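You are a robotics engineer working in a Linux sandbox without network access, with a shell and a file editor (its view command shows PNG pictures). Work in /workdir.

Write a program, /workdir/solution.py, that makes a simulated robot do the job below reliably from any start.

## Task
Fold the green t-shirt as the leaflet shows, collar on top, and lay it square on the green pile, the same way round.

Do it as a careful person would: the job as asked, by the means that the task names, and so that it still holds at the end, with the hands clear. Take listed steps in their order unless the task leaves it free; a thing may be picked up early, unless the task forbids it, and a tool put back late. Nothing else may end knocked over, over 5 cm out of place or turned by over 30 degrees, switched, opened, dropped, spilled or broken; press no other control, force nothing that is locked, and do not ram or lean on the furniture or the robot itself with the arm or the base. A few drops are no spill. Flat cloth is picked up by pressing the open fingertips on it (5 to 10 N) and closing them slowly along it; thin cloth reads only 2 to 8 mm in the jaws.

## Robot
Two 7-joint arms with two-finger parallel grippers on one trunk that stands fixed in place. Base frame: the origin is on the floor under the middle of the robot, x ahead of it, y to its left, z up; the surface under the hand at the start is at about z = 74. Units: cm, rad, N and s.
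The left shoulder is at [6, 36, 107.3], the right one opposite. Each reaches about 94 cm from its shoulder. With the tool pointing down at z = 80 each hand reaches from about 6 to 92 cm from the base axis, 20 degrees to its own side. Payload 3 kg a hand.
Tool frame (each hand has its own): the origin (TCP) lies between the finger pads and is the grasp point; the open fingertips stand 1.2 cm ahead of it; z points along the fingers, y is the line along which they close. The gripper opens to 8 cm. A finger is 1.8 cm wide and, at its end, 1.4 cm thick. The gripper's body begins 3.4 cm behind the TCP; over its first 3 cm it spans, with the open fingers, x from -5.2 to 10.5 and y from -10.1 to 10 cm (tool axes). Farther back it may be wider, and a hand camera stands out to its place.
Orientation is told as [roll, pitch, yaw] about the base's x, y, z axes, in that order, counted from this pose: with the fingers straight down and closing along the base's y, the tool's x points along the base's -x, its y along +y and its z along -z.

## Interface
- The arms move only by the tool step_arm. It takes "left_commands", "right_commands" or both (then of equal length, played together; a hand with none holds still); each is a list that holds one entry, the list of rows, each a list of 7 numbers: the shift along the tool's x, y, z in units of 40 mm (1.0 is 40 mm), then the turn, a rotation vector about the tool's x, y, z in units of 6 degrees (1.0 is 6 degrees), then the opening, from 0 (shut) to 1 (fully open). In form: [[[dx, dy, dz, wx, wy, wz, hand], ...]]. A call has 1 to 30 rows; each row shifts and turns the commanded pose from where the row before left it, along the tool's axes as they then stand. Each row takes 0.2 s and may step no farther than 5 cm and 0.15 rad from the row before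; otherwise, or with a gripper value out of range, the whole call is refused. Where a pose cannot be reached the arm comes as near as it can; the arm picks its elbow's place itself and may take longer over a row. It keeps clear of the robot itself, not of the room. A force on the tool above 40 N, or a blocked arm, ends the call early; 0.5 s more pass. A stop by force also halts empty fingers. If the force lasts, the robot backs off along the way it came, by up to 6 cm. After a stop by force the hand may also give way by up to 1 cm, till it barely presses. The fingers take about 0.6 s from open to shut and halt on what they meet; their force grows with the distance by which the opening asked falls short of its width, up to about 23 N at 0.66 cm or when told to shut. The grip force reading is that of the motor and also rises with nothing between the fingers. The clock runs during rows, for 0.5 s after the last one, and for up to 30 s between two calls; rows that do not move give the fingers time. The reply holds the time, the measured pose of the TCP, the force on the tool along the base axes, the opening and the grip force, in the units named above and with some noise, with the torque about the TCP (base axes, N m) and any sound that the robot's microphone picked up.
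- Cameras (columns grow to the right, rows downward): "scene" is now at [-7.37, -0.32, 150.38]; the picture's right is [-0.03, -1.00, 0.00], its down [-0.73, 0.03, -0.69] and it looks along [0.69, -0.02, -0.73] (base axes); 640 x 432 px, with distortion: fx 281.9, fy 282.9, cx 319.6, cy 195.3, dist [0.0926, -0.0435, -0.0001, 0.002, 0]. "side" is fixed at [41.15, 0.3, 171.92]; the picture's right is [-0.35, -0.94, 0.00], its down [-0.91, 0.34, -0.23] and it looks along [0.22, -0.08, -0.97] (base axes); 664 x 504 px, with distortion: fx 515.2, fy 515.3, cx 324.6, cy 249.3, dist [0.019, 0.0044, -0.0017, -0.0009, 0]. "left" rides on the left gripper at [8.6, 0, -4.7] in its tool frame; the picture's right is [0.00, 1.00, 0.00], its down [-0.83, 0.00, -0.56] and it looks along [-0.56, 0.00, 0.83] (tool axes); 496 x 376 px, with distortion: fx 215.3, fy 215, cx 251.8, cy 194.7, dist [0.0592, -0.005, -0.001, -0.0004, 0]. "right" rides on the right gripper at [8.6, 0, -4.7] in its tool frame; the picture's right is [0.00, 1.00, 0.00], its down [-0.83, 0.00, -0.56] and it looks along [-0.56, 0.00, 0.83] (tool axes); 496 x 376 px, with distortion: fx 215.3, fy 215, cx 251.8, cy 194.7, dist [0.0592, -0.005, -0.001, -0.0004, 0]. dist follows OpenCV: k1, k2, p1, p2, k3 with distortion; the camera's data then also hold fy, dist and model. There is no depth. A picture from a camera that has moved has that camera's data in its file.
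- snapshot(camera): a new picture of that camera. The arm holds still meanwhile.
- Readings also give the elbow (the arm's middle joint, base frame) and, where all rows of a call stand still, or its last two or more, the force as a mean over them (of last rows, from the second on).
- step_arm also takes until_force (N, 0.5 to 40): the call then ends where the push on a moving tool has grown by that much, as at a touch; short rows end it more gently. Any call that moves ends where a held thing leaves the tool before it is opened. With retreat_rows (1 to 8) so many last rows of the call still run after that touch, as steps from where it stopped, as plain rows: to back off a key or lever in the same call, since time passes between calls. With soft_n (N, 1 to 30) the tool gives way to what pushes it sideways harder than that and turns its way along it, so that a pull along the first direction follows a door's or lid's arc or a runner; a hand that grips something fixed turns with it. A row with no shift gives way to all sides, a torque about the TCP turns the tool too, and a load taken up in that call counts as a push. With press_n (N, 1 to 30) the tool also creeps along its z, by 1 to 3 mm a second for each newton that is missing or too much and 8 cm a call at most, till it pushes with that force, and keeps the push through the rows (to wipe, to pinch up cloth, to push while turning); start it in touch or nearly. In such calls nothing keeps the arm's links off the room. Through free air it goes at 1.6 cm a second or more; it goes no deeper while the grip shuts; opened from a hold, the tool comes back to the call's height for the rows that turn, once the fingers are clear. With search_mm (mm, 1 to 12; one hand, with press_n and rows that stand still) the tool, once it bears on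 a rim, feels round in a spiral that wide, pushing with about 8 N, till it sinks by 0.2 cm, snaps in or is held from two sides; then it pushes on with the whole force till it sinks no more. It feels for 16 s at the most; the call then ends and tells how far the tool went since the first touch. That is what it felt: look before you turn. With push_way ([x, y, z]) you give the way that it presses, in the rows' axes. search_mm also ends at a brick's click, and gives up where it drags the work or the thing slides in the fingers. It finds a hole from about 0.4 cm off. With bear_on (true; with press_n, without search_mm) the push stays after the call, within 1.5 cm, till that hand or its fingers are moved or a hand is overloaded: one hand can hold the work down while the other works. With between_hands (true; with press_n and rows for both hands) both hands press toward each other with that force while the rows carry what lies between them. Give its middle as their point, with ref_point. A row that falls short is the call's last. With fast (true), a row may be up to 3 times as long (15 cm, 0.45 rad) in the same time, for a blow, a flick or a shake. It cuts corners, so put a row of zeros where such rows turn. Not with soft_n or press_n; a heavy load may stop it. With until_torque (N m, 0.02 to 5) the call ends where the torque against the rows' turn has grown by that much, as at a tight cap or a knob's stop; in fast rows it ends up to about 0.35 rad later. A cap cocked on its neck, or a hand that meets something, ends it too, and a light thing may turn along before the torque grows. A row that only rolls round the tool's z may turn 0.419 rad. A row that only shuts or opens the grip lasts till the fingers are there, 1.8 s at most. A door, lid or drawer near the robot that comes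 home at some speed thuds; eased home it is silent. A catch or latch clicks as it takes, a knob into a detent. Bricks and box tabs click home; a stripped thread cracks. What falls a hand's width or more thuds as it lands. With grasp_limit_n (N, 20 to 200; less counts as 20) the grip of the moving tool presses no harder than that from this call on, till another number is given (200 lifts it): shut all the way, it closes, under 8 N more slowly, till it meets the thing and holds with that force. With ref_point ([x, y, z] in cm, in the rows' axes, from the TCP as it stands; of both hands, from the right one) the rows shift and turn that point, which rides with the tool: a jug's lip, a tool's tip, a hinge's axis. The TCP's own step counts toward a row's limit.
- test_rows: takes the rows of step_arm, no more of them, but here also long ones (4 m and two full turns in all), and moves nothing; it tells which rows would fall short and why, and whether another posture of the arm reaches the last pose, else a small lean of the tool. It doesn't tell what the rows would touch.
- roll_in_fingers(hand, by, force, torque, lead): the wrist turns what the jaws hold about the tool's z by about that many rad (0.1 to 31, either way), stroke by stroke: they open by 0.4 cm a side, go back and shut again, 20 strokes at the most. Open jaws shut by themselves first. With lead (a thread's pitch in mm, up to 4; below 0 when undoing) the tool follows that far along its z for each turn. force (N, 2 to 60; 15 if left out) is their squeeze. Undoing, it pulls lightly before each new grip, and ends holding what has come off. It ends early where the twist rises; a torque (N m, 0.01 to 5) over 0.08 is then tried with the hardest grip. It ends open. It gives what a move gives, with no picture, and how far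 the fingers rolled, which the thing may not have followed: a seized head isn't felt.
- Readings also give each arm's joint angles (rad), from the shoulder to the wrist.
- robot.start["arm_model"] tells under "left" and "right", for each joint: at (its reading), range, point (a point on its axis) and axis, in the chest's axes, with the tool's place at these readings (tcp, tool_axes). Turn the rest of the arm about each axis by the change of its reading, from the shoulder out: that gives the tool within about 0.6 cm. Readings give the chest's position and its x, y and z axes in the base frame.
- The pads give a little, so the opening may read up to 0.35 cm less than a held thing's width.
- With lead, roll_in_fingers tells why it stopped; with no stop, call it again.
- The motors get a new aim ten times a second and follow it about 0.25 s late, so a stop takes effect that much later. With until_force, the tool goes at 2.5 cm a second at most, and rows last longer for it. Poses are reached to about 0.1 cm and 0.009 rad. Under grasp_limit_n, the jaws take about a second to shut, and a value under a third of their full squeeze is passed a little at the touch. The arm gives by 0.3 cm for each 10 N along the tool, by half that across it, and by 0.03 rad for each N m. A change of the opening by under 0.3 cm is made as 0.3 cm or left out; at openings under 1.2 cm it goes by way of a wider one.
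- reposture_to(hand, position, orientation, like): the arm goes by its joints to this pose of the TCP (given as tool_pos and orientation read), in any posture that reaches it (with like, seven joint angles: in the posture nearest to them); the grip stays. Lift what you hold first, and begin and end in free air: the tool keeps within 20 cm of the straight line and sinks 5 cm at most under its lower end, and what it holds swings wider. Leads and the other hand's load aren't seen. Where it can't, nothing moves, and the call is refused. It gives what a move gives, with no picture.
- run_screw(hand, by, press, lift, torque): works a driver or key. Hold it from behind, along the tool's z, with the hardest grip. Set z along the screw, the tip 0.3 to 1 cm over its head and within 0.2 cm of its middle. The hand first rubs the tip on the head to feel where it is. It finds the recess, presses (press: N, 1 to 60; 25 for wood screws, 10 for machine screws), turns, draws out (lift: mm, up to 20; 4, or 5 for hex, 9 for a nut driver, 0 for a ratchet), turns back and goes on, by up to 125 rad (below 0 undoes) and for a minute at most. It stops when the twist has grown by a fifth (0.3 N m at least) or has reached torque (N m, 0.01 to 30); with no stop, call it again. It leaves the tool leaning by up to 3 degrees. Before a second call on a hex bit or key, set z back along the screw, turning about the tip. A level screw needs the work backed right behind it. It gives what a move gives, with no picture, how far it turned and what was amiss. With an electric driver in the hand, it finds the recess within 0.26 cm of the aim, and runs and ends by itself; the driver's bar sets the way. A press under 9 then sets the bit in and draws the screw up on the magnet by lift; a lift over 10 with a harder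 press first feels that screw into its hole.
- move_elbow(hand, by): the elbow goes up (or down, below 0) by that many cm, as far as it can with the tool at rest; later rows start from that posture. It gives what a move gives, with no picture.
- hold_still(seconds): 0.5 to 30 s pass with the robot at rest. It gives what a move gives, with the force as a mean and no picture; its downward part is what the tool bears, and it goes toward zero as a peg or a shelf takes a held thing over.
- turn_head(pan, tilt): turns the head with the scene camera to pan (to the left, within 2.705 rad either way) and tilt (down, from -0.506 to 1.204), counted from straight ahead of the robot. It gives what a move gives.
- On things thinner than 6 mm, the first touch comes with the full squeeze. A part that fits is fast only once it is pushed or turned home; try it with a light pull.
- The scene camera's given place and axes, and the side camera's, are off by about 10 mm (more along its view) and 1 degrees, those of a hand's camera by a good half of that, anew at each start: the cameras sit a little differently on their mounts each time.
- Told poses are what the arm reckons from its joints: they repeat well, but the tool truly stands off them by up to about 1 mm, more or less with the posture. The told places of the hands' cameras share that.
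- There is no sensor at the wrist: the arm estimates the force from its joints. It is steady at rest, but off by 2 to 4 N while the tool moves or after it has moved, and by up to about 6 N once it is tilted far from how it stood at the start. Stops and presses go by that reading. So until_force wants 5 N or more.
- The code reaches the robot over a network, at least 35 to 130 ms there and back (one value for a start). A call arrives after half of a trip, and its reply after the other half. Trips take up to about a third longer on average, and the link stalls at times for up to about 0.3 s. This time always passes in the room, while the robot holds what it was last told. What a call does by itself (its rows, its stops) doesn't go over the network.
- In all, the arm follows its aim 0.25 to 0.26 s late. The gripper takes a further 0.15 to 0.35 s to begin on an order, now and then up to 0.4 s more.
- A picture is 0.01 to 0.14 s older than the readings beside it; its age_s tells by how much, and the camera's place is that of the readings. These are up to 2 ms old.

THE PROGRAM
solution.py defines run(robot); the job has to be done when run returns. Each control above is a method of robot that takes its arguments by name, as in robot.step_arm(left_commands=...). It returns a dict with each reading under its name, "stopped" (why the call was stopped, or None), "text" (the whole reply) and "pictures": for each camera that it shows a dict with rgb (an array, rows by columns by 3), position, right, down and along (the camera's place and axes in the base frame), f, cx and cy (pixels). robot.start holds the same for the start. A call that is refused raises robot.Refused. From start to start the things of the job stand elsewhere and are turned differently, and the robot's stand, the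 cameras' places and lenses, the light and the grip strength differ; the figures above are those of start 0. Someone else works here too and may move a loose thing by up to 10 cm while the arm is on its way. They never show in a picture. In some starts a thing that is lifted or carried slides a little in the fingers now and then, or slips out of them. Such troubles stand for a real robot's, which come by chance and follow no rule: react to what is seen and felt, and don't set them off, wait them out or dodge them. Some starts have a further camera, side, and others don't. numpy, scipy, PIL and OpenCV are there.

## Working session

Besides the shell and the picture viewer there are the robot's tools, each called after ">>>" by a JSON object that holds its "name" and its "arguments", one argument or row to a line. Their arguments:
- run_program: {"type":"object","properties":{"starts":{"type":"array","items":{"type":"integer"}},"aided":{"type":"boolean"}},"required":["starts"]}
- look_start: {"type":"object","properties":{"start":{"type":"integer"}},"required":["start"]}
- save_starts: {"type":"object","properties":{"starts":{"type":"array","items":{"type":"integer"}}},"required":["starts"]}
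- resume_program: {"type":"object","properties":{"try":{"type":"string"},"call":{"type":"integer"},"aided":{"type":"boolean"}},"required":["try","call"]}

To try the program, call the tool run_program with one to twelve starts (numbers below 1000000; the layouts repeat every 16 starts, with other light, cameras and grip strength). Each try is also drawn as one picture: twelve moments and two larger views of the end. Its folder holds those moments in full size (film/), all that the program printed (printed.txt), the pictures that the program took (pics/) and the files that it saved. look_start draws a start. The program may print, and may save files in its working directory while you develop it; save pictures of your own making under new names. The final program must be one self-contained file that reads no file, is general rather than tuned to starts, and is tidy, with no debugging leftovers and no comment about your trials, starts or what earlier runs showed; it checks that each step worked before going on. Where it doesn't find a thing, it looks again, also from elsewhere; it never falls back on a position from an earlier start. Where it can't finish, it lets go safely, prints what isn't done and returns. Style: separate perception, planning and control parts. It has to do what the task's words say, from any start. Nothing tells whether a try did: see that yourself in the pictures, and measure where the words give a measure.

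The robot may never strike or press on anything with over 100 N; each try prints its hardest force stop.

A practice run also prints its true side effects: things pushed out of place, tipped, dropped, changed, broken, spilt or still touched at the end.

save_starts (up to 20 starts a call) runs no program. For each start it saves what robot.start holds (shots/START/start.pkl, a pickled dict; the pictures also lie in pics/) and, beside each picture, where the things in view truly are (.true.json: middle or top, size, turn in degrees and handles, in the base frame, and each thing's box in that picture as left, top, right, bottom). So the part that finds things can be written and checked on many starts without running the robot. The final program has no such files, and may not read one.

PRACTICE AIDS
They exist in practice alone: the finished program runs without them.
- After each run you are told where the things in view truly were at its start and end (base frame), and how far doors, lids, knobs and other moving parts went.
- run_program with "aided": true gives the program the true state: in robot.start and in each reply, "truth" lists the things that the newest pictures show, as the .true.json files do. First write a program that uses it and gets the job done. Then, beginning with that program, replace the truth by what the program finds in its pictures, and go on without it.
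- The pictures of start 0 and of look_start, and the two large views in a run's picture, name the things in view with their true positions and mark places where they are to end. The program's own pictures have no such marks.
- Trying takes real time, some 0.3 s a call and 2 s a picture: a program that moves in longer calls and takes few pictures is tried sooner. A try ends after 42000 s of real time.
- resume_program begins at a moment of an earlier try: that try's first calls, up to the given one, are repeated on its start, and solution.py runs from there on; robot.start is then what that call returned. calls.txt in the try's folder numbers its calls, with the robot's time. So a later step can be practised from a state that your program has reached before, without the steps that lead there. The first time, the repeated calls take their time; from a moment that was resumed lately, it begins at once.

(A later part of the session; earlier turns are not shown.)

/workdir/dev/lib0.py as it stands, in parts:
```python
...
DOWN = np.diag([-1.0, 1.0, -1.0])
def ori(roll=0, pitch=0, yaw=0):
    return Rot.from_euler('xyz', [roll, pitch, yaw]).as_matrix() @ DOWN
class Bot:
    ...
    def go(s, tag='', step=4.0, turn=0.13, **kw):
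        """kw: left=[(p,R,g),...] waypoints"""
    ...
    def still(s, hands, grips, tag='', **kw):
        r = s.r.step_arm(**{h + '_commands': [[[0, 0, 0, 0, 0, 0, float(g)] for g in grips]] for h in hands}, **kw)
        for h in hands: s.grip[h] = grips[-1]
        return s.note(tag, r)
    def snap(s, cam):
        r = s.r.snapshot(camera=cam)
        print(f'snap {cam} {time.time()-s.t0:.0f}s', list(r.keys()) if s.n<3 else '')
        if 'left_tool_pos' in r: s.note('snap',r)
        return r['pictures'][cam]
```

View /workdir/runs/002_start0/film.png

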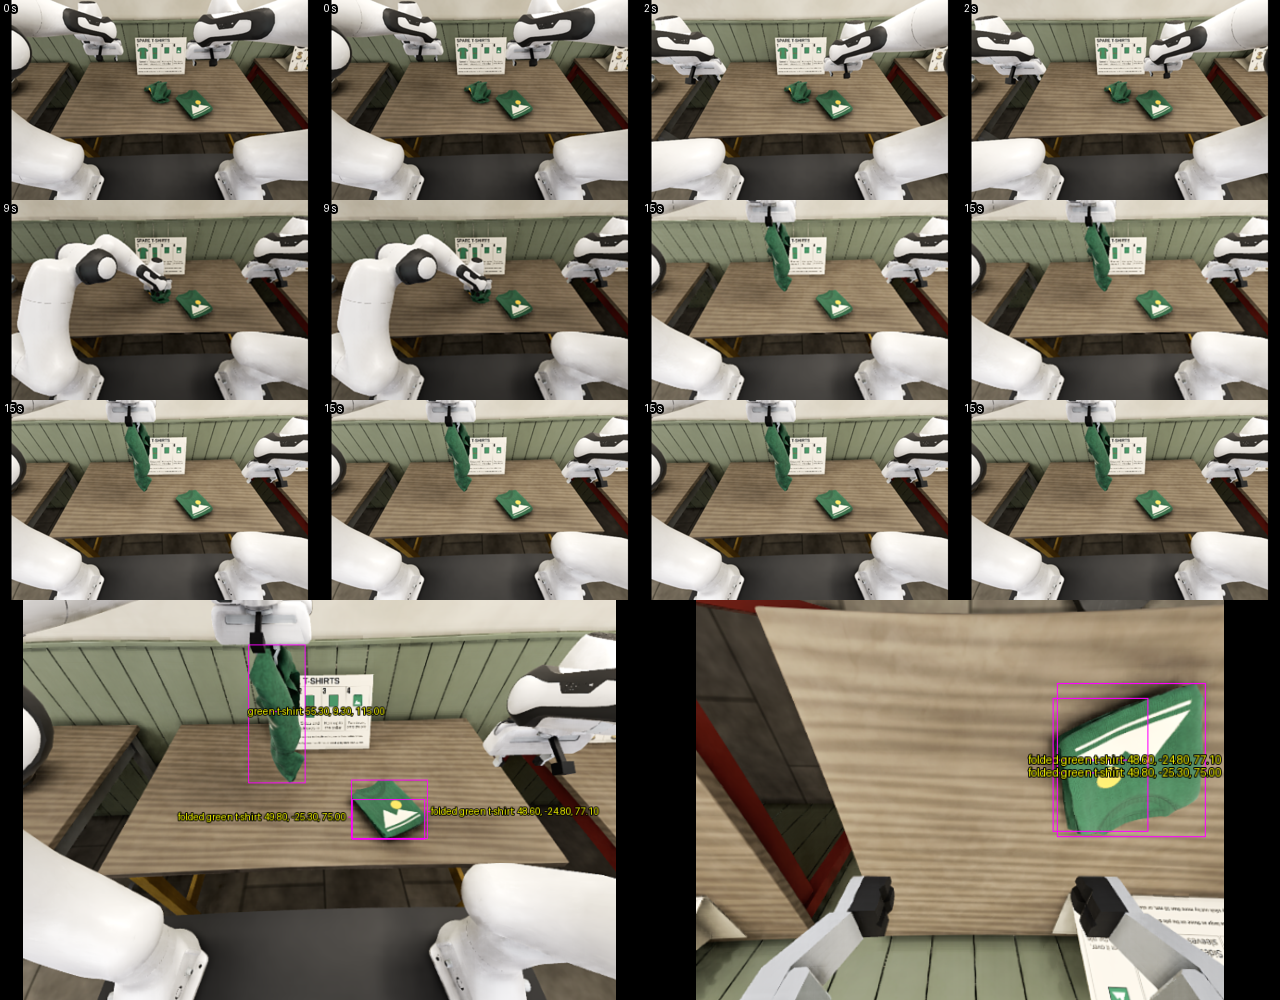

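```bash
cd /workdir; which gcc g++ cc clang tcc rustc go as ld make; pip list 2>/dev/null; lscpu | grep -E "Model name|Flags" | cut -c1-900; python3 -c "
import cv2,numpy as np
a=cv2.imread('runs/002_start0/pics/003_right.png');b=cv2.imread('runs/002_start0/pics/005_left.png')
cv2.imwrite('pics/a.png',cv2.resize(np.hstack([a,b]),None,fx=1.6,fy=1.6,interpolation=cv2.INTER_CUBIC))
"; sed -n 1,30p runs/002_start0/printed.txt | cut -c1-250
```

```text
[1 4s clk 1.8] park stop=None pics=[]
     left [45.02, 45.02, 104.95] [-0.003, -0.002, 0.0] F [-0.1, -0.8, -0.5] w 8.0 g 0.1
     right [51.99, -25.04, 100.04] [0.0, 0.003, -0.002] F [-2.6, -0.1, 1.9] w 8.0 g 0.0
     truth {'centre': [60.9, -0.6, 76.8], 'corners': [[67.2, 10.3, 74.7], [51.1, 1.2, 77.8], [51.9, -8.6, 75.3], [71.7, -3.7, 75.1]], 'top_z': 81.3, 'own_corners': [[58.2, -6.6, 74.2], [67.3, -5.0, 74.2], [70.4, -2.3, 74.1], [52.1, -3.9, 74.1]], 'lie
clock: 1.8
left_tool_pos: [45.02, 45.02, 104.95]
left_orientation: [-0.003, -0.002, 0.0]
left_contact_force: [-0.1, -0.8, -0.5]
left_torque: [0.2, 0.09, 0.05]
left_gripper_width: 8.0
left_grip_force: 0.1
left_joint angles: [-0.096, -0.431, -0.126, 2.567, -0.059, 1.0, -0.18]
left_elbow: [0.19, 36.5, 139.39]
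right_tool_pos: [51.99, -25.04, 100.04]
right_orientation: [0.0, 0.003, -0.002]
right_contact_force: [-2.6, -0.1, 1.9]
right_torque: [-0.1, -0.28, 0.15]
right_gripper_width: 8.0
right_grip_force: 0.0
right_joint angles: [0.089, -0.131, 0.143, 2.414, 0.024, 0.859, 0.218]
right_elbow: [9.9, -34.48, 139.7]
left joints allow a turn about the tool's z of: [4.189, -3.142]
right joints allow a turn about the tool's z of: [1.92, -3.84]
chest position: [0.0, -0.01, 107.32]
chest axes: [[1.0, 0.0001, 0.0], [-0.0001, 1.0, 0.0], [0.0, 0.0, 1.0]]
head pan, tilt: [-0.035, 0.813]
snap scene 5s ['stopped', 'text', 'taken', 'truth', 'pictures']
snap right 6s ['stopped', 'text', 'taken', 'truth', 'pictures']
[2 12s clk 5.0] over stop=None pics=[]
     left [59.93, 0.03, 89.81] [0.003, 0.003, 0.004] F [0.3, 1.3, -0.6] w 8.0 g 0.1which: no gcc in (/usr/local/sbin:/usr/local/bin:/usr/sbin:/usr/bin:/sbin:/bin)
which: no g++ in (/usr/local/sbin:/usr/local/bin:/usr/sbin:/usr/bin:/sbin:/bin)
which: no cc in (/usr/local/sbin:/usr/local/bin:/usr/sbin:/usr/bin:/sbin:/bin)
which: no clang in (/usr/local/sbin:/usr/local/bin:/usr/sbin:/usr/bin:/sbin:/bin)
which: no tcc in (/usr/local/sbin:/usr/local/bin:/usr/sbin:/usr/bin:/sbin:/bin)
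which: no rustc in (/usr/local/sbin:/usr/local/bin:/usr/sbin:/usr/bin:/sbin:/bin)
which: no go in (/usr/local/sbin:/usr/local/bin:/usr/sbin:/usr/bin:/sbin:/bin)
which: no as in (/usr/local/sbin:/usr/local/bin:/usr/sbin:/usr/bin:/sbin:/bin)
which: no ld in (/usr/local/sbin:/usr/local/bin:/usr/sbin:/usr/bin:/sbin:/bin)
which: no make in (/usr/local/sbin:/usr/local/bin:/usr/sbin:/usr/bin:/sbin:/bin)
bash: lscpu: command not found
```

View /workdir/pics/a.png

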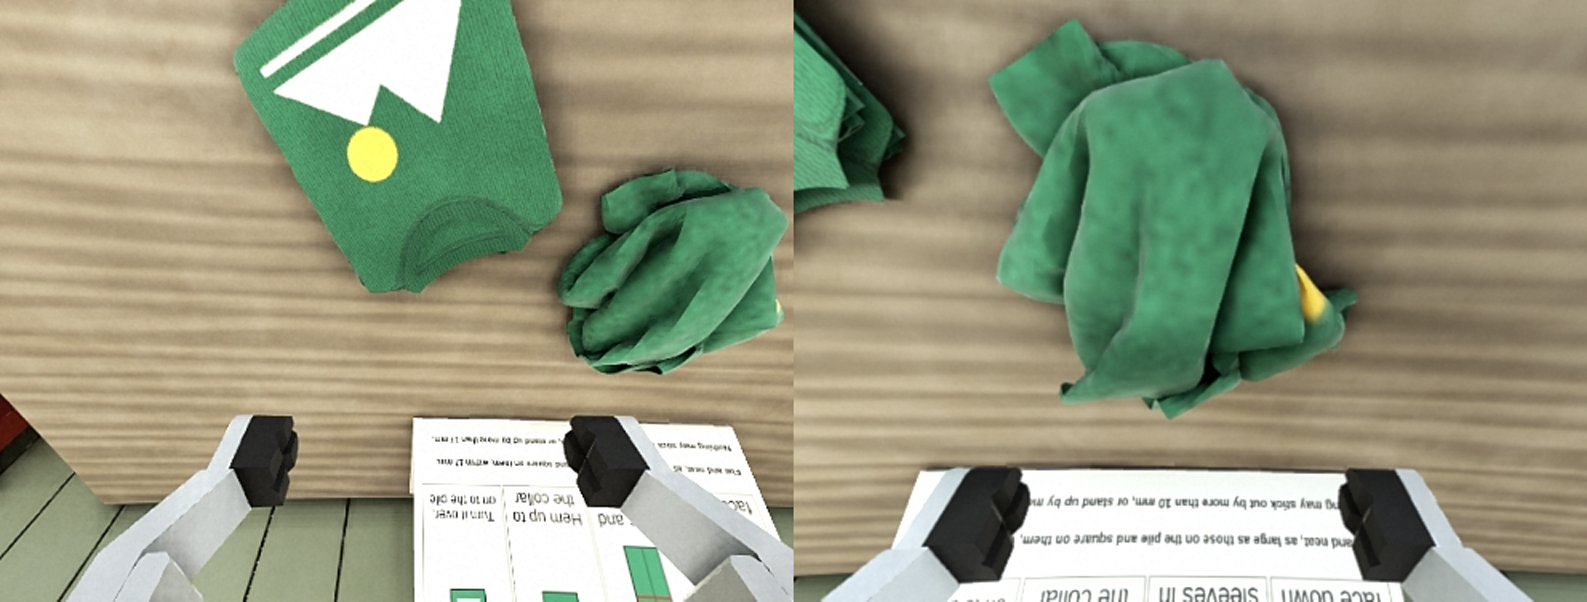

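```bash
cd /workdir/dev; cat > viz.py <<'EOF'
import numpy as np, cv2, pickle, json
def project(c,P):
    P=np.asarray(P,float)-np.asarray(c['position'])
    z=P@np.asarray(c['along']); z=np.where(z>1e-3,z,1e-3); x=P@np.asarray(c['right'])/z; y=P@np.asarray(c['down'])/z
    k1,k2,p1,p2,k3=c['dist']; r2=x*x+y*y; bad=r2>3.0; r2=np.minimum(r2,3.0)
    d=1+k1*r2+k2*r2*r2+k3*r2**3
    u=c['f']*(x*d+2*p1*x*y+p2*(r2+2*x*x))+c['cx']; v=c['fy']*(y*d+p1*(r2+2*y*y)+2*p2*x*y)+c['cy']
    u=np.where(bad,-1e3,u)
    return np.stack([u,v],-1)
def top(c,x0=10,x1=115,y0=-80,y1=100,s=3,z=74):
    X,Y=np.meshgrid(x1-np.arange(int((x1-x0)*s))/s,y1-np.arange(int((y1-y0)*s))/s,indexing='ij')
    uv=project(c,np.stack([X,Y,np.full_like(X,z)],-1)).astype(np.float32)
    im=cv2.remap(np.ascontiguousarray(c['rgb'][...,::-1]),uv[...,0],uv[...,1],cv2.INTER_CUBIC)
    return im,(lambda p:(int(round((y1-p[1])*s)),int(round((x1-p[0])*s))))
def load(path):
    c=json.load(open(path+'.json')); c['rgb']=cv2.imread(path+'.png')[...,::-1]; return c
def grid(ims,n):
    h=max(i.shape[0] for i in ims); w=max(i.shape[1] for i in ims)
    ims=[cv2.copyMakeBorder(i,0,h-i.shape[0],0,w-i.shape[1],cv2.BORDER_CONSTANT) for i in ims]
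    while len(ims)%n: ims.append(np.zeros_like(ims[0]))
    return np.vstack([np.hstack(ims[i:i+n]) for i in range(0,len(ims),n)])
EOF
python3 -c "
from viz import *
ims=[]
for i in range(16):
    d=pickle.load(open(f'../shots/{i}/start.pkl','rb'))
    im,px=top(d['pictures']['scene'],s=2.4)
    cv2.circle(im,px((6,36)),int(80*2.4),(0,0,255),1);cv2.circle(im,px((6,-36)),int(80*2.4),(255,0,0),1)
    cv2.putText(im,str(i),(5,20),0,.7,(0,255,255),2)
    ims.append(im)
cv2.imwrite('../pics/a.png',grid(ims,4))
"
```

```text
(no output)
```

View /workdir/pics/a.png

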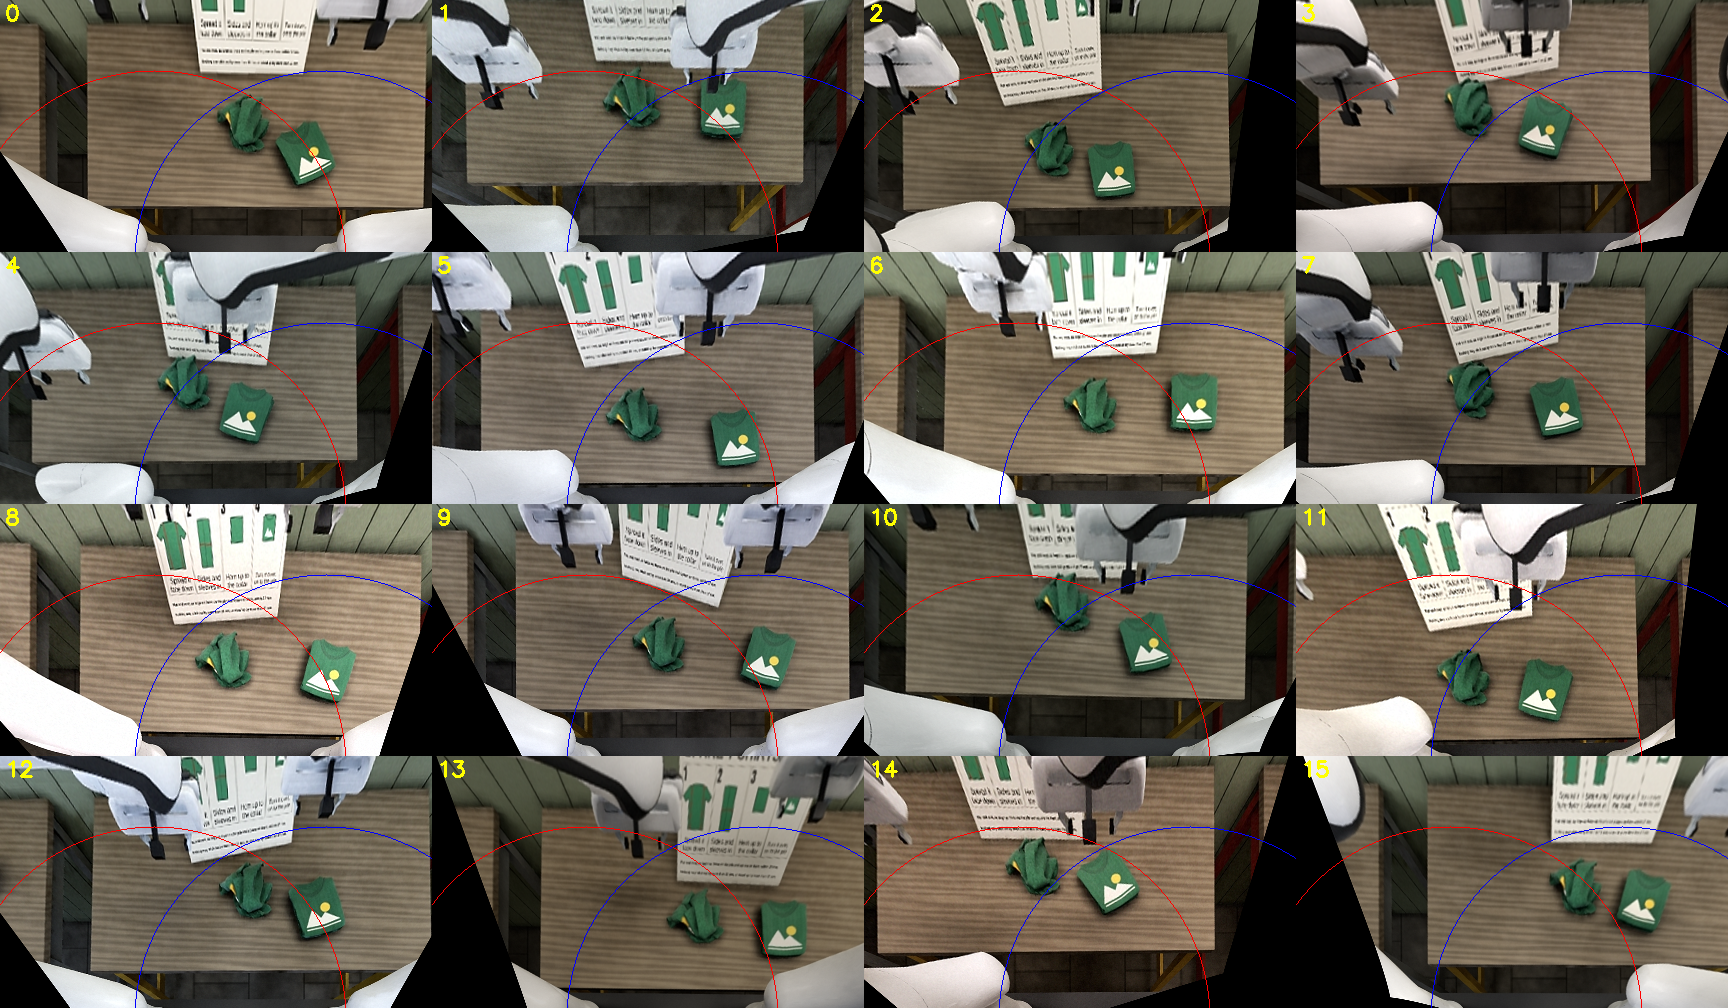

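```bash
cd /workdir/dev; cat > kin0.py <<'EOF'
class Kin:
    def __init__(s, m, chest):
        s.at=np.array(m['at']); s.rng=np.array(m['range']); s.pt=np.array(m['point'])+chest; s.ax=np.array(m['axis'],float)
        s.ax/=np.linalg.norm(s.ax,axis=1)[:,None]
        s.tcp=np.array(m['tcp'])+chest; s.R0=np.array(m['tool_axes']).T
        u,_,v=np.linalg.svd(s.R0); s.R0=u@v
        s.K=np.array([[[0,-a[2],a[1]],[a[2],0,-a[0]],[-a[1],a[0],0]] for a in s.ax]); s.K2=s.K@s.K
    def fk(s,q):
        d=q-s.at; Rs=np.eye(3)+np.sin(d)[:,None,None]*s.K+(1-np.cos(d))[:,None,None]*s.K2
        R=np.eye(3); t=np.zeros(3); P=np.zeros((7,3)); A=np.zeros((7,3))
        for i in range(7):
            P[i]=R@s.pt[i]+t; A[i]=R@s.ax[i]
            R=R@Rs[i]; t=P[i]-R@s.pt[i]
        return R@s.tcp+t,R@s.R0,P,A
    def ik(s,p,R,q,it=60):
        q=np.array(q,float); mid=s.rng.mean(1); half=np.ptp(s.rng,axis=1)/2
        for k in range(it):
            pc,Rc,P,A=s.fk(q)
            e=np.r_[(p-pc)/30,cv2.Rodrigues(R@Rc.T)[0].ravel()]
            if np.abs(e).max()<1e-3 and k>3: break
            J=np.vstack([np.cross(A,pc-P).T/30,A.T]); Ji=J.T@np.linalg.inv(J@J.T+1e-3*np.eye(6))
            u=(q-mid)/half; dq=Ji@e+(np.eye(7)-Ji@J)@(-0.3*u**5)
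            dq*=min(1,0.3/np.abs(dq).max()); q=np.clip(q+dq,s.rng[:,0],s.rng[:,1])
        return q,np.linalg.norm(e[:3])*30,np.linalg.norm(e[3:])
def aim(head,tilt,spin=0):
    """tool leaning by tilt toward azimuth head; spin about own z"""
    return Rot.from_euler('z',head).as_matrix()@Rot.from_euler('y',-tilt).as_matrix()@DOWN@Rot.from_euler('z',spin).as_matrix()
EOF
cat lib0.py kin0.py > t.py; cat >> t.py <<'EOF'
d=pickle.load(open('../shots/0/start.pkl','rb'))
K={h:Kin(d['arm_model'][h],np.array(d['chest position'])) for h in('left','right')}
np.set_printoptions(precision=2,suppress=True)
print(K['left'].fk(np.array([0.412, 0.764, 0.183, 1.791, -0.223, 0.592, 0.731]))[:2])
k=K['right']
for z in (75.2,90,110,130,145):
  for tilt in (-20,0,20,35,60,90):
    q=k.at.copy(); ok=[]
    for r in range(20,105,2):
        q,e,a=k.ik(np.array([6+r*.8,-36+r*.6,z]),aim(.643,np.radians(tilt)),q)
        if e<.1 and a<.01: ok.append(r)
    print(z,tilt,ok[:1],ok[-1:])
EOF
python3 t.py
```

```text
(array([60.06, -0.17, 76.99]), array([[-1.  , -0.  ,  0.01],
       [-0.  ,  1.  , -0.01],
       [-0.01, -0.01, -1.  ]]))
75.2 -20 [20] [72]
75.2 0 [24] [78]
75.2 20 [] []
75.2 35 [] []
75.2 60 [] []
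75.2 90 [] []
90 -20 [22] [72]
90 0 [28] [80]
90 20 [34] [86]
90 35 [32] [90]
90 60 [] []
90 90 [30] [30]
110 -20 [20] [68]
110 0 [20] [76]
110 20 [26] [84]
110 35 [34] [88]
110 60 [42] [94]
110 90 [] []
130 -20 [20] [56]
130 0 [20] [66]
130 20 [20] [74]
130 35 [20] [82]
130 60 [24] [88]
130 90 [30] [90]
145 -20 [20] [40]
145 0 [20] [50]
145 20 [20] [62]
145 35 [20] [70]
145 60 [20] [80]
145 90 [20] [86]
```

```bash
cd /workdir/dev; sed -i 's/q,e,a=k.ik(np.array(\[6+r\*.8,-36+r\*.6,z\]),aim(.643,np.radians(tilt)),q)/q,e,a=k.ik(np.array([6+r*.8,-36+r*.6,z]),aim(.643,np.radians(tilt)),np.array([.643,.3,0,1.8,0,.6,0]))/' t.py; python3 t.py
```

```text
(array([60.06, -0.17, 76.99]), array([[-1.  , -0.  ,  0.01],
       [-0.  ,  1.  , -0.01],
       [-0.01, -0.01, -1.  ]]))
75.2 -20 [22] [72]
75.2 0 [28] [78]
75.2 20 [38] [84]
75.2 35 [56] [88]
75.2 60 [80] [88]
75.2 90 [] []
90 -20 [22] [72]
90 0 [30] [80]
90 20 [38] [86]
90 35 [40] [90]
90 60 [76] [92]
90 90 [] []
110 -20 [20] [68]
110 0 [20] [76]
110 20 [26] [84]
110 35 [36] [88]
110 60 [44] [94]
110 90 [90] [92]
130 -20 [20] [56]
130 0 [20] [66]
130 20 [20] [74]
130 35 [20] [82]
130 60 [24] [88]
130 90 [38] [90]
145 -20 [20] [40]
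145 0 [20] [50]
145 20 [20] [62]
145 35 [20] [70]
145 60 [20] [80]
145 90 [20] [86]
```

```bash
cd /workdir/dev; cat > e2.py <<'EOF'
def tee(b):
    for t in b.last['truth']:
        if t['name']=='green t-shirt': return t
def pinch(b,h,p,yaw,mode,other={}):
    R=ori(0,0,yaw)
    b.go('above',step=9,turn=.3,fast=True,**{h:[([p[0],p[1],88],R,.8),([p[0],p[1],79],R,.8)]})
    b.go('down',step=2,**{h:([p[0],p[1],75.15],R,.8)})
    if mode==0: b.still([h],[0],'close')
    elif mode==1: b.still([h],[.4,0],'close')
    else: b.still([h],[0,0],'close',press_n=7)
def run(robot):
    b = Bot(robot); b.last=dict(robot.start)
    mode={53:0,57:1,58:2}[int(robot.start['left_tool_pos'][0])]
    c=np.array(tee(b)['centre'])
    b.go('over', left=([c[0],c[1],88],ori(),1), right=([40,-35,100],ori(),1))
    b.go('down', left=([c[0],c[1],78.3],ori(),1))
    b.still(['left'],[0],'close')
    b.go('lift', step=8, fast=True, left=[([c[0],c[1],95],ori(),0),([45,5,125],ori(),0)])
    b.snap('scene')
    t=tee(b); oc=np.array(t['own_corners']); k=np.argmin(oc[:,2]); L=125-oc[k,2]
    b.go('lay', step=5, left=[([45,5,74+L],ori(),0),([45,5+L,80],ori(),0)])
    b.go('off', step=8, fast=True, left=[(None,None,1),([45,50,100],ori(),1)])
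    b.snap('scene'); b.snap('side')
    t=tee(b); oc=np.array(t['own_corners']); p=oc[k]+[0,1.5,0]
    pinch(b,'right',p,np.pi/2,mode)
    b.go('lift', step=8, fast=True, right=[([45,10,95],ori(0,0,np.pi/2),0),([42,12,132],aim(.9,.5,-.67),0)])
    b.snap('scene')
    t=tee(b); oc=np.array(t['own_corners']); k=np.argmin(oc[:,2]); L=132-oc[k,2]
    b.go('lay', step=5, right=[([42,12,74+L],None,0),([42,-20,74+L-28],ori(0,0,np.pi/2),0)])
    b.snap('scene'); b.snap('side')
    t=tee(b); oc=np.array(t['own_corners']); p=oc[k]+[0,-1.5,0]
    pinch(b,'left',p,-np.pi/2,mode)
    b.go('lift', step=6, fast=True, left=([45,21,120],ori(0,0,-np.pi/2),0), right=([45,-21,120],ori(0,0,np.pi/2),0))
    b.go('stretch', step=1, until_force=5, left=([45,29,120],None,0), right=([45,-29,120],None,0))
    b.snap('scene')
EOF
cat lib0.py kin0.py e2.py > ../solution.py
```

```text
(no output)
```

>>> {"name": "run_program", "arguments": {
  "starts": [6,9,8],
  "aided": true
}}

```text
start 6: the program ran to its end; ended at 42 s after 23 calls; force stops 1, the hardest at 40 N; side effects: spare tee is still touched; picture: runs/003_start6/film.png
truly, at the start (base frame, cm): green t-shirt middle [49.8, 7.7, 76.8], its own corners (two of the hem, then the upper outer ends) [[48.2, 1.3, 74.2], [56.9, 4.5, 74.2], [59.5, 7.6, 74.1], [41.7, 3.0, 74.1]], the middle of its top edge [51.5, 17.7, 74.2], 20% lying open; t-shirt leaflet middle [81.3, 3.4, 87.3], turned -88.0 degrees; folded green t-shirt middle [51.1, -32.0, 77.1], turned -91.0 degrees; folded green t-shirt middle [52.1, -33.0, 75.0], turned -94.0 degrees
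truly, at the end (base frame, cm): green t-shirt middle [45.0, 3.7, 116.6], its own corners (two of the hem, then the upper outer ends) [[47.8, 6.2, 106.6], [44.9, 24.6, 118.7], [45.6, 24.2, 115.9], [44.9, -24.7, 119.4]], the middle of its top edge [46.0, -1.7, 108.9], 16% lying open; folded green t-shirt middle [51.1, -32.0, 77.1], turned -91.0 degrees
45.7, 16.7, 74.9], [42.2, -21.4, 91.3]], 'lies_open': 0.31, 'neck': [47.6, -7.8, 74.2]}
[13 501s clk 31.5] down stop=stopped in row 2 (left hand): the force on the tool passed its limit at 40 N (the readings are from after the stop); the commanded pose is now the measured one pics=[]
     left [40.46, 14.62, 75.63] [-0.003, 0.0, -1.569] F [-0.4, -0.9, 4.3] w 6.4 g 0.4
     right [42.26, -20.06, 91.82] [-0.005, 0.004, 1.574] F [0.9, 0.5, 0.1] w 0.45 g 23.1
     truth {'centre': [41.1, -1.2, 78.8], 'corners': [[46.0, 16.9, 74.2], [35.7, 15.9, 74.1], [42.1, -22.8, 91.5], [42.5, -22.4, 90.9]], 'top_z': 93.2, 'own_corners': [[50.1, -3.2, 74.2], [40.3, 16.1, 74.2], [46.0, 16.9, 74.2], [42.3, -21.4, 91.3]], 'lies_open': 0.31, 'neck': [47.6, -7.8, 74.2]}
[14 607s clk 37.1] close stop=None pics=[]
     left [40.44, 14.59, 75.66] [-0.004, -0.004, -1.574] F [-0.2, -1.2, 3.8] w 0.73 g 10.9
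     right [42.23, -20.04, 91.83] [-0.005, 0.004, 1.574] F [1.1, 1.0, -0.2] w 0.45 g 22.9
     truth {'centre': [41.2, -1.1, 78.8], 'corners': [[43.1, 16.9, 74.1], [34.3, 10.1, 74.6], [42.1, -22.8, 91.5], [42.5, -22.4, 90.9]], 'top_z': 93.2, 'own_corners': [[50.5, -2.9, 74.1], [40.6, 16.2, 74.3], [43.1, 16.9, 74.1], [42.2, -21.4, 91.3]], 'lies_open': 0.28, 'neck': [47.9, -7.5, 74.2]}
[15 666s clk 40.1] lift stop=None pics=[]
     left [44.88, 20.8, 119.93] [0.002, 0.007, -1.567] F [0.8, -0.6, -1.0] w 0.66 g 11.1
     right [44.99, -21.03, 120.03] [0.0, 0.004, 1.575] F [1.4, 2.5, 1.1] w 0.45 g 22.9
     truth {'centre': [45.1, 3.6, 115.0], 'corners': [[45.7, 23.7, 117.8], [43.5, 23.6, 120.0], [44.8, -23.8, 119.7], [45.2, -23.4, 119.1]], 'top_z': 121.5, 'own_corners': [[48.9, 6.5, 104.5], [44.9, 22.4, 118.7], [45.5, 22.9, 116.0], [45.0, -22.4, 119.5]], 'lies_open': 0.2, 'neck': [45.0, -1.7, 106.0]}
[16 700s clk 42.0] stretch stop=stopped in row 4 (left hand): the force on the tool changed by as much as was asked; the commanded pose now lies on the row's line, as far along as the tool got pics=[]
     left [44.87, 23.05, 119.98] [0.002, 0.007, -1.567] F [0.2, -4.5, 0.0] w 0.66 g 9.9
     right [44.95, -23.29, 119.95] [0.0, 0.004, 1.576] F [1.1, 4.8, 1.1] w 0.45 g 23.2
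     truth {'centre': [45.0, 3.7, 116.6], 'corners': [[45.5, 25.9, 117.5], [43.9, 26.2, 119.0], [44.7, -26.1, 119.6], [45.2, -25.7, 119.1]], 'top_z': 121.6, 'own_corners': [[48.3, 6.2, 106.7], [44.9, 24.6, 118.7], [45.6, 24.2, 115.9], [44.9, -24.7, 119.4]], 'lies_open': 0.17, 'neck': [46.0, -1.7, 108.9]}
snap scene 703s

start 9: the program ran to its end; ended at 39 s after 23 calls; force stops 0; side effects: spare tee is still touched; picture: runs/003_start9/film.png
truly, at the start (base frame, cm): green t-shirt middle [53.7, 4.2, 76.8], its own corners (two of the hem, then the upper outer ends) [[52.0, -2.1, 74.2], [60.7, 0.9, 74.2], [63.4, 3.9, 74.1], [45.5, -0.3, 74.1]], the middle of its top edge [55.6, 14.2, 74.2], 20% lying open; folded green t-shirt middle [48.3, -39.0, 77.1], turned -108.0 degrees; folded green t-shirt middle [48.9, -39.9, 75.0], turned -111.0 degrees; t-shirt leaflet middle [86.3, -2.8, 87.3], turned -108.0 degrees
truly, at the end (base frame, cm): green t-shirt middle [45.3, 2.5, 111.0], its own corners (two of the hem, then the upper outer ends) [[49.4, 9.1, 109.1], [45.0, 25.4, 118.9], [47.2, 12.2, 89.7], [45.0, -25.6, 120.2]], the middle of its top edge [46.0, -11.5, 99.4], 15% lying open
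[[46.2, 17.6, 74.9], [35.5, 19.4, 75.7], [41.9, -21.6, 93.0], [41.9, -21.6, 93.0]], 'top_z': 94.5, 'own_corners': [[48.0, -1.0, 74.1], [39.5, 16.2, 74.2], [46.8, 16.3, 74.1], [42.0, -21.4, 93.8]], 'lies_open': 0.3, 'neck': [42.4, -6.3, 74.3]}
[13 478s clk 31.0] down stop=None pics=[]
     left [39.65, 14.68, 75.66] [-0.007, -0.005, -1.569] F [2.6, -3.0, 8.2] w 6.37 g 0.1
     right [41.92, -19.95, 93.63] [0.003, 0.002, 1.568] F [0.3, -0.2, -0.8] w 0.47 g 26.4
     truth {'centre': [40.6, -0.3, 78.8], 'corners': [[46.2, 17.6, 74.8], [35.6, 18.6, 75.8], [41.9, -21.6, 93.0], [41.9, -21.6, 93.0]], 'top_z': 94.5, 'own_corners': [[48.0, -0.9, 74.1], [39.7, 16.0, 74.2], [46.9, 16.3, 74.1], [41.9, -21.4, 93.8]], 'lies_open': 0.3, 'neck': [42.3, -6.3, 74.3]}
[14 524s clk 33.8] close stop=None pics=[]
     left [39.6, 14.59, 75.77] [0.0, -0.003, -1.571] F [0.9, -2.6, 4.2] w 0.43 g 26.1
     right [41.92, -19.95, 93.64] [0.002, 0.002, 1.568] F [1.3, 0.1, -1.1] w 0.47 g 26.5
     truth {'centre': [40.8, -0.2, 78.9], 'corners': [[44.1, 18.0, 74.2], [37.1, 17.6, 75.3], [41.9, -21.6, 93.0], [41.9, -21.6, 93.0]], 'top_z': 94.5, 'own_corners': [[48.6, -0.3, 74.1], [39.7, 15.9, 74.9], [45.1, 17.2, 74.2], [42.0, -21.4, 93.8]], 'lies_open': 0.28, 'neck': [42.6, -6.3, 74.4]}
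[15 574s clk 36.8] lift stop=None pics=[]
     left [44.88, 20.91, 119.46] [0.002, 0.002, -1.574] F [-2.1, -2.1, -0.5] w 0.41 g 26.2
     right [45.02, -21.06, 119.96] [0.0, 0.0, 1.576] F [0.6, 0.6, -1.0] w 0.47 g 26.0
     truth {'centre': [45.3, 2.3, 108.8], 'corners': [[45.1, 25.3, 118.2], [43.2, 24.9, 119.0], [45.0, -22.8, 119.4], [45.0, -22.8, 119.4]], 'top_z': 120.8, 'own_corners': [[49.2, 10.2, 104.9], [45.0, 22.2, 118.6], [46.6, 12.4, 88.1], [45.1, -22.5, 120.2]], 'lies_open': 0.18, 'neck': [46.3, -11.8, 97.6]}
[16 612s clk 39.2] stretch stop=stopped in row 5 (left hand): the force on the tool changed by as much as was asked; the commanded pose now lies on the row's line, as far along as the tool got pics=[]
     left [44.86, 24.11, 119.7] [0.002, 0.0, -1.574] F [-0.5, -5.3, -1.5] w 0.41 g 26.1
     right [44.94, -24.17, 119.95] [0.0, -0.002, 1.578] F [0.6, 3.5, -0.4] w 0.47 g 25.8
     truth {'centre': [45.3, 2.5, 111.0], 'corners': [[45.1, 27.8, 117.6], [43.1, 28.4, 117.9], [45.0, -25.9, 119.3], [45.0, -25.9, 119.3]], 'top_z': 121.8, 'own_corners': [[49.2, 9.1, 108.9], [45.0, 25.4, 118.9], [47.2, 12.3, 89.7], [45.0, -25.6, 120.2]], 'lies_open': 0.15, 'neck': [45.5, -11.5, 99.4]}
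snap scene 616s

start 8: the program ran to its end; ended at 39 s after 23 calls; force stops 1, the hardest at 40 N; side effects: spare tee is still touched; picture: runs/003_start8/film.png
truly, at the start (base frame, cm): green t-shirt middle [46.2, 5.5, 76.8], its own corners (two of the hem, then the upper outer ends) [[45.8, -1.0, 74.2], [53.7, 3.7, 74.2], [55.7, 7.3, 74.1], [39.1, -0.6, 74.1]], the middle of its top edge [46.0, 15.7, 74.2], 20% lying open; t-shirt leaflet middle [73.3, 6.6, 87.3], turned -84.0 degrees; folded green t-shirt middle [43.1, -35.2, 77.1], turned -106.0 degrees; folded green t-shirt middle [43.7, -36.3, 75.0], turned -109.0 degrees
truly, at the end (base frame, cm): green t-shirt middle [45.1, 0.9, 110.3], its own corners (two of the hem, then the upper outer ends) [[47.8, 5.0, 103.2], [45.1, 24.7, 118.5], [44.6, 11.9, 89.8], [44.9, -24.5, 118.9]], the middle of its top edge [45.1, -12.4, 98.4], 16% lying open; folded green t-shirt middle [43.1, -35.2, 77.1], turned -106.0 degrees
74.1], [42.0, -21.3, 91.5]], 'lies_open': 0.34, 'neck': [45.1, -6.5, 75.2]}
[13 498s clk 31.8] down stop=stopped in row 2 (left hand): the force on the tool passed its limit at 40 N (the readings are from after the stop); the commanded pose is now the measured one pics=[]
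     left [44.05, 15.9, 75.58] [-0.009, -0.002, -1.569] F [-0.6, 1.0, 3.1] w 6.44 g 0.0
     right [42.1, -20.0, 92.57] [-0.003, -0.002, 1.565] F [0.2, 1.8, 0.8] w 0.43 g 21.5
     truth {'centre': [43.1, -1.5, 78.5], 'corners': [[43.3, 20.1, 74.3], [34.6, 14.1, 74.5], [42.5, -22.5, 92.3], [51.1, -9.0, 75.6]], 'top_z': 94.3, 'own_corners': [[44.6, -6.0, 74.2], [43.8, 17.8, 74.2], [41.8, 13.3, 74.3], [42.1, -21.3, 91.5]], 'lies_open': 0.34, 'neck': [45.1, -6.5, 75.2]}
[14 550s clk 34.8] close stop=None pics=[]
     left [44.08, 15.9, 75.56] [-0.007, -0.004, -1.571] F [-1.0, -0.7, 8.2] w 0.51 g 21.0
     right [42.08, -19.98, 92.58] [-0.003, -0.002, 1.565] F [0.5, 1.2, 0.7] w 0.43 g 20.5
     truth {'centre': [43.3, -1.3, 78.6], 'corners': [[44.7, 18.8, 74.8], [35.7, 13.3, 74.2], [42.5, -22.5, 92.3], [51.0, -9.1, 75.6]], 'top_z': 94.3, 'own_corners': [[44.5, -6.0, 74.2], [44.3, 17.4, 74.2], [44.1, 13.1, 74.1], [42.0, -21.3, 91.5]], 'lies_open': 0.32, 'neck': [45.0, -6.5, 75.2]}
[15 590s clk 37.1] lift stop=None pics=[]
     left [44.84, 20.92, 119.86] [0.003, 0.005, -1.569] F [-1.2, -0.8, -0.3] w 0.51 g 21.8
     right [44.95, -21.05, 120.04] [-0.003, -0.002, 1.567] F [0.0, -0.2, -0.3] w 0.43 g 21.2
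     truth {'centre': [45.0, 0.9, 108.7], 'corners': [[45.5, 23.8, 119.0], [44.1, 23.6, 119.4], [44.7, -23.1, 119.9], [45.9, -23.2, 119.9]], 'top_z': 121.7, 'own_corners': [[47.0, 5.6, 100.3], [45.0, 22.5, 118.5], [46.1, 12.1, 88.6], [44.9, -22.4, 118.9]], 'lies_open': 0.16, 'neck': [45.5, -12.3, 97.5]}
[16 620s clk 39.0] stretch stop=stopped in row 4 (right hand): the force on the tool changed by as much as was asked; the commanded pose now lies on the row's line, as far along as the tool got pics=[]
     left [44.95, 23.16, 119.87] [0.003, 0.005, -1.569] F [1.3, -1.9, -1.1] w 0.51 g 20.9
     right [45.0, -23.12, 120.01] [-0.003, -0.004, 1.567] F [-1.1, 1.5, 0.2] w 0.43 g 21.3
     truth {'centre': [45.1, 0.9, 110.3], 'corners': [[45.6, 26.1, 119.0], [44.2, 25.8, 119.3], [44.8, -25.2, 119.8], [46.0, -25.3, 119.9]], 'top_z': 121.7, 'own_corners': [[47.7, 5.0, 103.4], [45.1, 24.7, 118.5], [44.7, 12.0, 89.8], [44.9, -24.5, 118.9]], 'lies_open': 0.17, 'neck': [45.3, -12.4, 98.4]}
snap scene 622s
```

```bash
cd /workdir; ls runs; for r in runs/003*; do echo $r; grep -E "^\[" $r/printed.txt | cut -c1-200; done
```

```text
002_start0
003_start6
003_start8
003_start9
runs/003_start6
[1 5s clk 2.4] over stop=None pics=[]
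[2 16s clk 3.6] down stop=None pics=[]
[3 77s clk 6.3] close stop=None pics=[]
[4 131s clk 8.3] lift stop=None pics=[]
[5 215s clk 11.6] lay stop=None pics=[]
[6 249s clk 14.8] off stop=None pics=[]
[7 256s clk 17.1] above stop=None pics=[]
[8 264s clk 18.3] down stop=None pics=[]
[9 291s clk 20.1] close stop=None pics=[]
[10 347s clk 23.1] lift stop=None pics=[]
[11 423s clk 27.1] lay stop=None pics=[]
[12 479s clk 30.2] above stop=None pics=[]
[13 501s clk 31.5] down stop=stopped in row 2 (left hand): the force on the tool passed its limit at 40 N (the readings are from after the stop); the commanded pose is now the measured one pics=[]
[14 607s clk 37.1] close stop=None pics=[]
[15 666s clk 40.1] lift stop=None pics=[]
[16 700s clk 42.0] stretch stop=stopped in row 4 (left hand): the force on the tool changed by as much as was asked; the commanded pose now lies on the row's line, as far along as the tool got pics=[]
runs/003_start8
[1 5s clk 2.8] over stop=None pics=[]
[2 34s clk 4.7] down stop=None pics=[]
[3 99s clk 7.8] close stop=None pics=[]
[4 155s clk 9.8] lift stop=None pics=[]
[5 226s clk 13.1] lay stop=None pics=[]
[6 260s clk 15.3] off stop=None pics=[]
[7 270s clk 18.2] above stop=None pics=[]
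[8 281s clk 19.2] down stop=None pics=[]
[9 315s clk 21.4] close stop=None pics=[]
[10 375s clk 24.3] lift stop=None pics=[]
[11 437s clk 28.1] lay stop=None pics=[]
[12 477s clk 30.6] above stop=None pics=[]
[13 498s clk 31.8] down stop=stopped in row 2 (left hand): the force on the tool passed its limit at 40 N (the readings are from after the stop); the commanded pose is now the measured one pics=[]
[14 550s clk 34.8] close stop=None pics=[]
[15 590s clk 37.1] lift stop=None pics=[]
[16 620s clk 39.0] stretch stop=stopped in row 4 (right hand): the force on the tool changed by as much as was asked; the commanded pose now lies on the row's line, as far along as the tool got pics=[
runs/003_start9
[1 5s clk 2.6] over stop=None pics=[]
[2 35s clk 4.6] down stop=None pics=[]
[3 94s clk 7.4] close stop=None pics=[]
[4 170s clk 10.2] lift stop=None pics=[]
[5 239s clk 13.5] lay stop=None pics=[]
[6 266s clk 15.8] off stop=None pics=[]
[7 274s clk 18.2] above stop=None pics=[]
[8 282s clk 19.2] down stop=None pics=[]
[9 320s clk 21.8] close stop=None pics=[]
[10 368s clk 24.0] lift stop=None pics=[]
[11 420s clk 27.0] lay stop=None pics=[]
[12 463s clk 30.0] above stop=None pics=[]
[13 478s clk 31.0] down stop=None pics=[]
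[14 524s clk 33.8] close stop=None pics=[]
[15 574s clk 36.8] lift stop=None pics=[]
[16 612s clk 39.2] stretch stop=stopped in row 5 (left hand): the force on the tool changed by as much as was asked; the commanded pose now lies on the row's line, as far along as the tool got pics=[]
```

```bash
cd /workdir/dev; ls ../runs/003_start9/pics | grep png | tr '\n' ' '; python3 -c "
from viz import *
import glob
ims=[]
for s in (9,8,6):
    f=sorted(glob.glob(f'../runs/003_start{s}/pics/*_scene.png'))[1:]
    for k in f: ims.append(cv2.imread(k)[0:330,150:500])
cv2.imwrite('../pics/a.png',grid(ims,5))
"; grep -A3 -E "^\[(3|4|8|9) " ../runs/003_start9/printed.txt | cut -c1-130
```

```text
000_left.png 000_right.png 000_scene.png 000_side.png 006_scene.png 010_scene.png 011_side.png 017_scene.png 019_scene.png 020_side.png 028_scene.png [3 94s clk 7.4] close stop=None pics=[]
     left [53.68, 4.16, 78.38] [0.002, -0.003, -0.009] F [-0.8, -1.6, 0.5] w 0.97 g 26.3
     right [40.02, -34.95, 99.98] [0.0, 0.0, 0.0] F [0.9, 0.0, -1.4] w 7.99 g 0.0
     truth {'centre': [53.7, 3.9, 76.5], 'corners': [[57.2, 16.0, 74.2], [43.8, 4.6, 77.7], [46.0, -5.3, 75.1], [64.5, 2.4, 75.7]]
[4 170s clk 10.2] lift stop=None pics=[]
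     left [44.98, 4.93, 124.96] [-0.004, -0.002, 0.007] F [-0.5, -1.3, -1.1] w 0.97 g 26.1
     right [40.03, -34.96, 99.98] [0.0, 0.0, 0.0] F [1.2, 0.7, -1.2] w 7.99 g 0.1
     truth {'centre': [44.8, 4.4, 115.1], 'corners': [[53.6, 10.5, 112.3], [35.9, 6.6, 122.0], [41.0, -4.4, 100.9], [57.2, 7.9, 11
--
[8 282s clk 19.2] down stop=None pics=[]
     left [45.01, 49.88, 99.99] [0.005, 0.0, -0.004] F [-0.1, -0.6, -1.2] w 7.96 g 0.0
     right [34.63, 8.99, 75.37] [-0.007, -0.002, 1.571] F [0.6, -1.3, 9.7] w 6.41 g 0.1
     truth {'centre': [44.1, 30.3, 75.4], 'corners': [[37.1, 41.4, 75.4], [33.6, 6.9, 74.7], [43.1, 11.9, 74.2], [58.6, 37.5, 74.8
[9 320s clk 21.8] close stop=None pics=[]
     left [45.01, 49.88, 99.99] [0.005, 0.0, -0.004] F [-0.4, -0.6, -1.2] w 7.96 g 0.0
     right [34.63, 9.0, 75.4] [-0.002, -0.005, 1.574] F [1.0, 0.2, 6.7] w 0.47 g 25.8
     truth {'centre': [43.8, 30.1, 75.4], 'corners': [[37.1, 41.4, 75.4], [34.7, 7.3, 74.7], [51.2, 17.8, 74.2], [58.7, 37.5, 74.8
```

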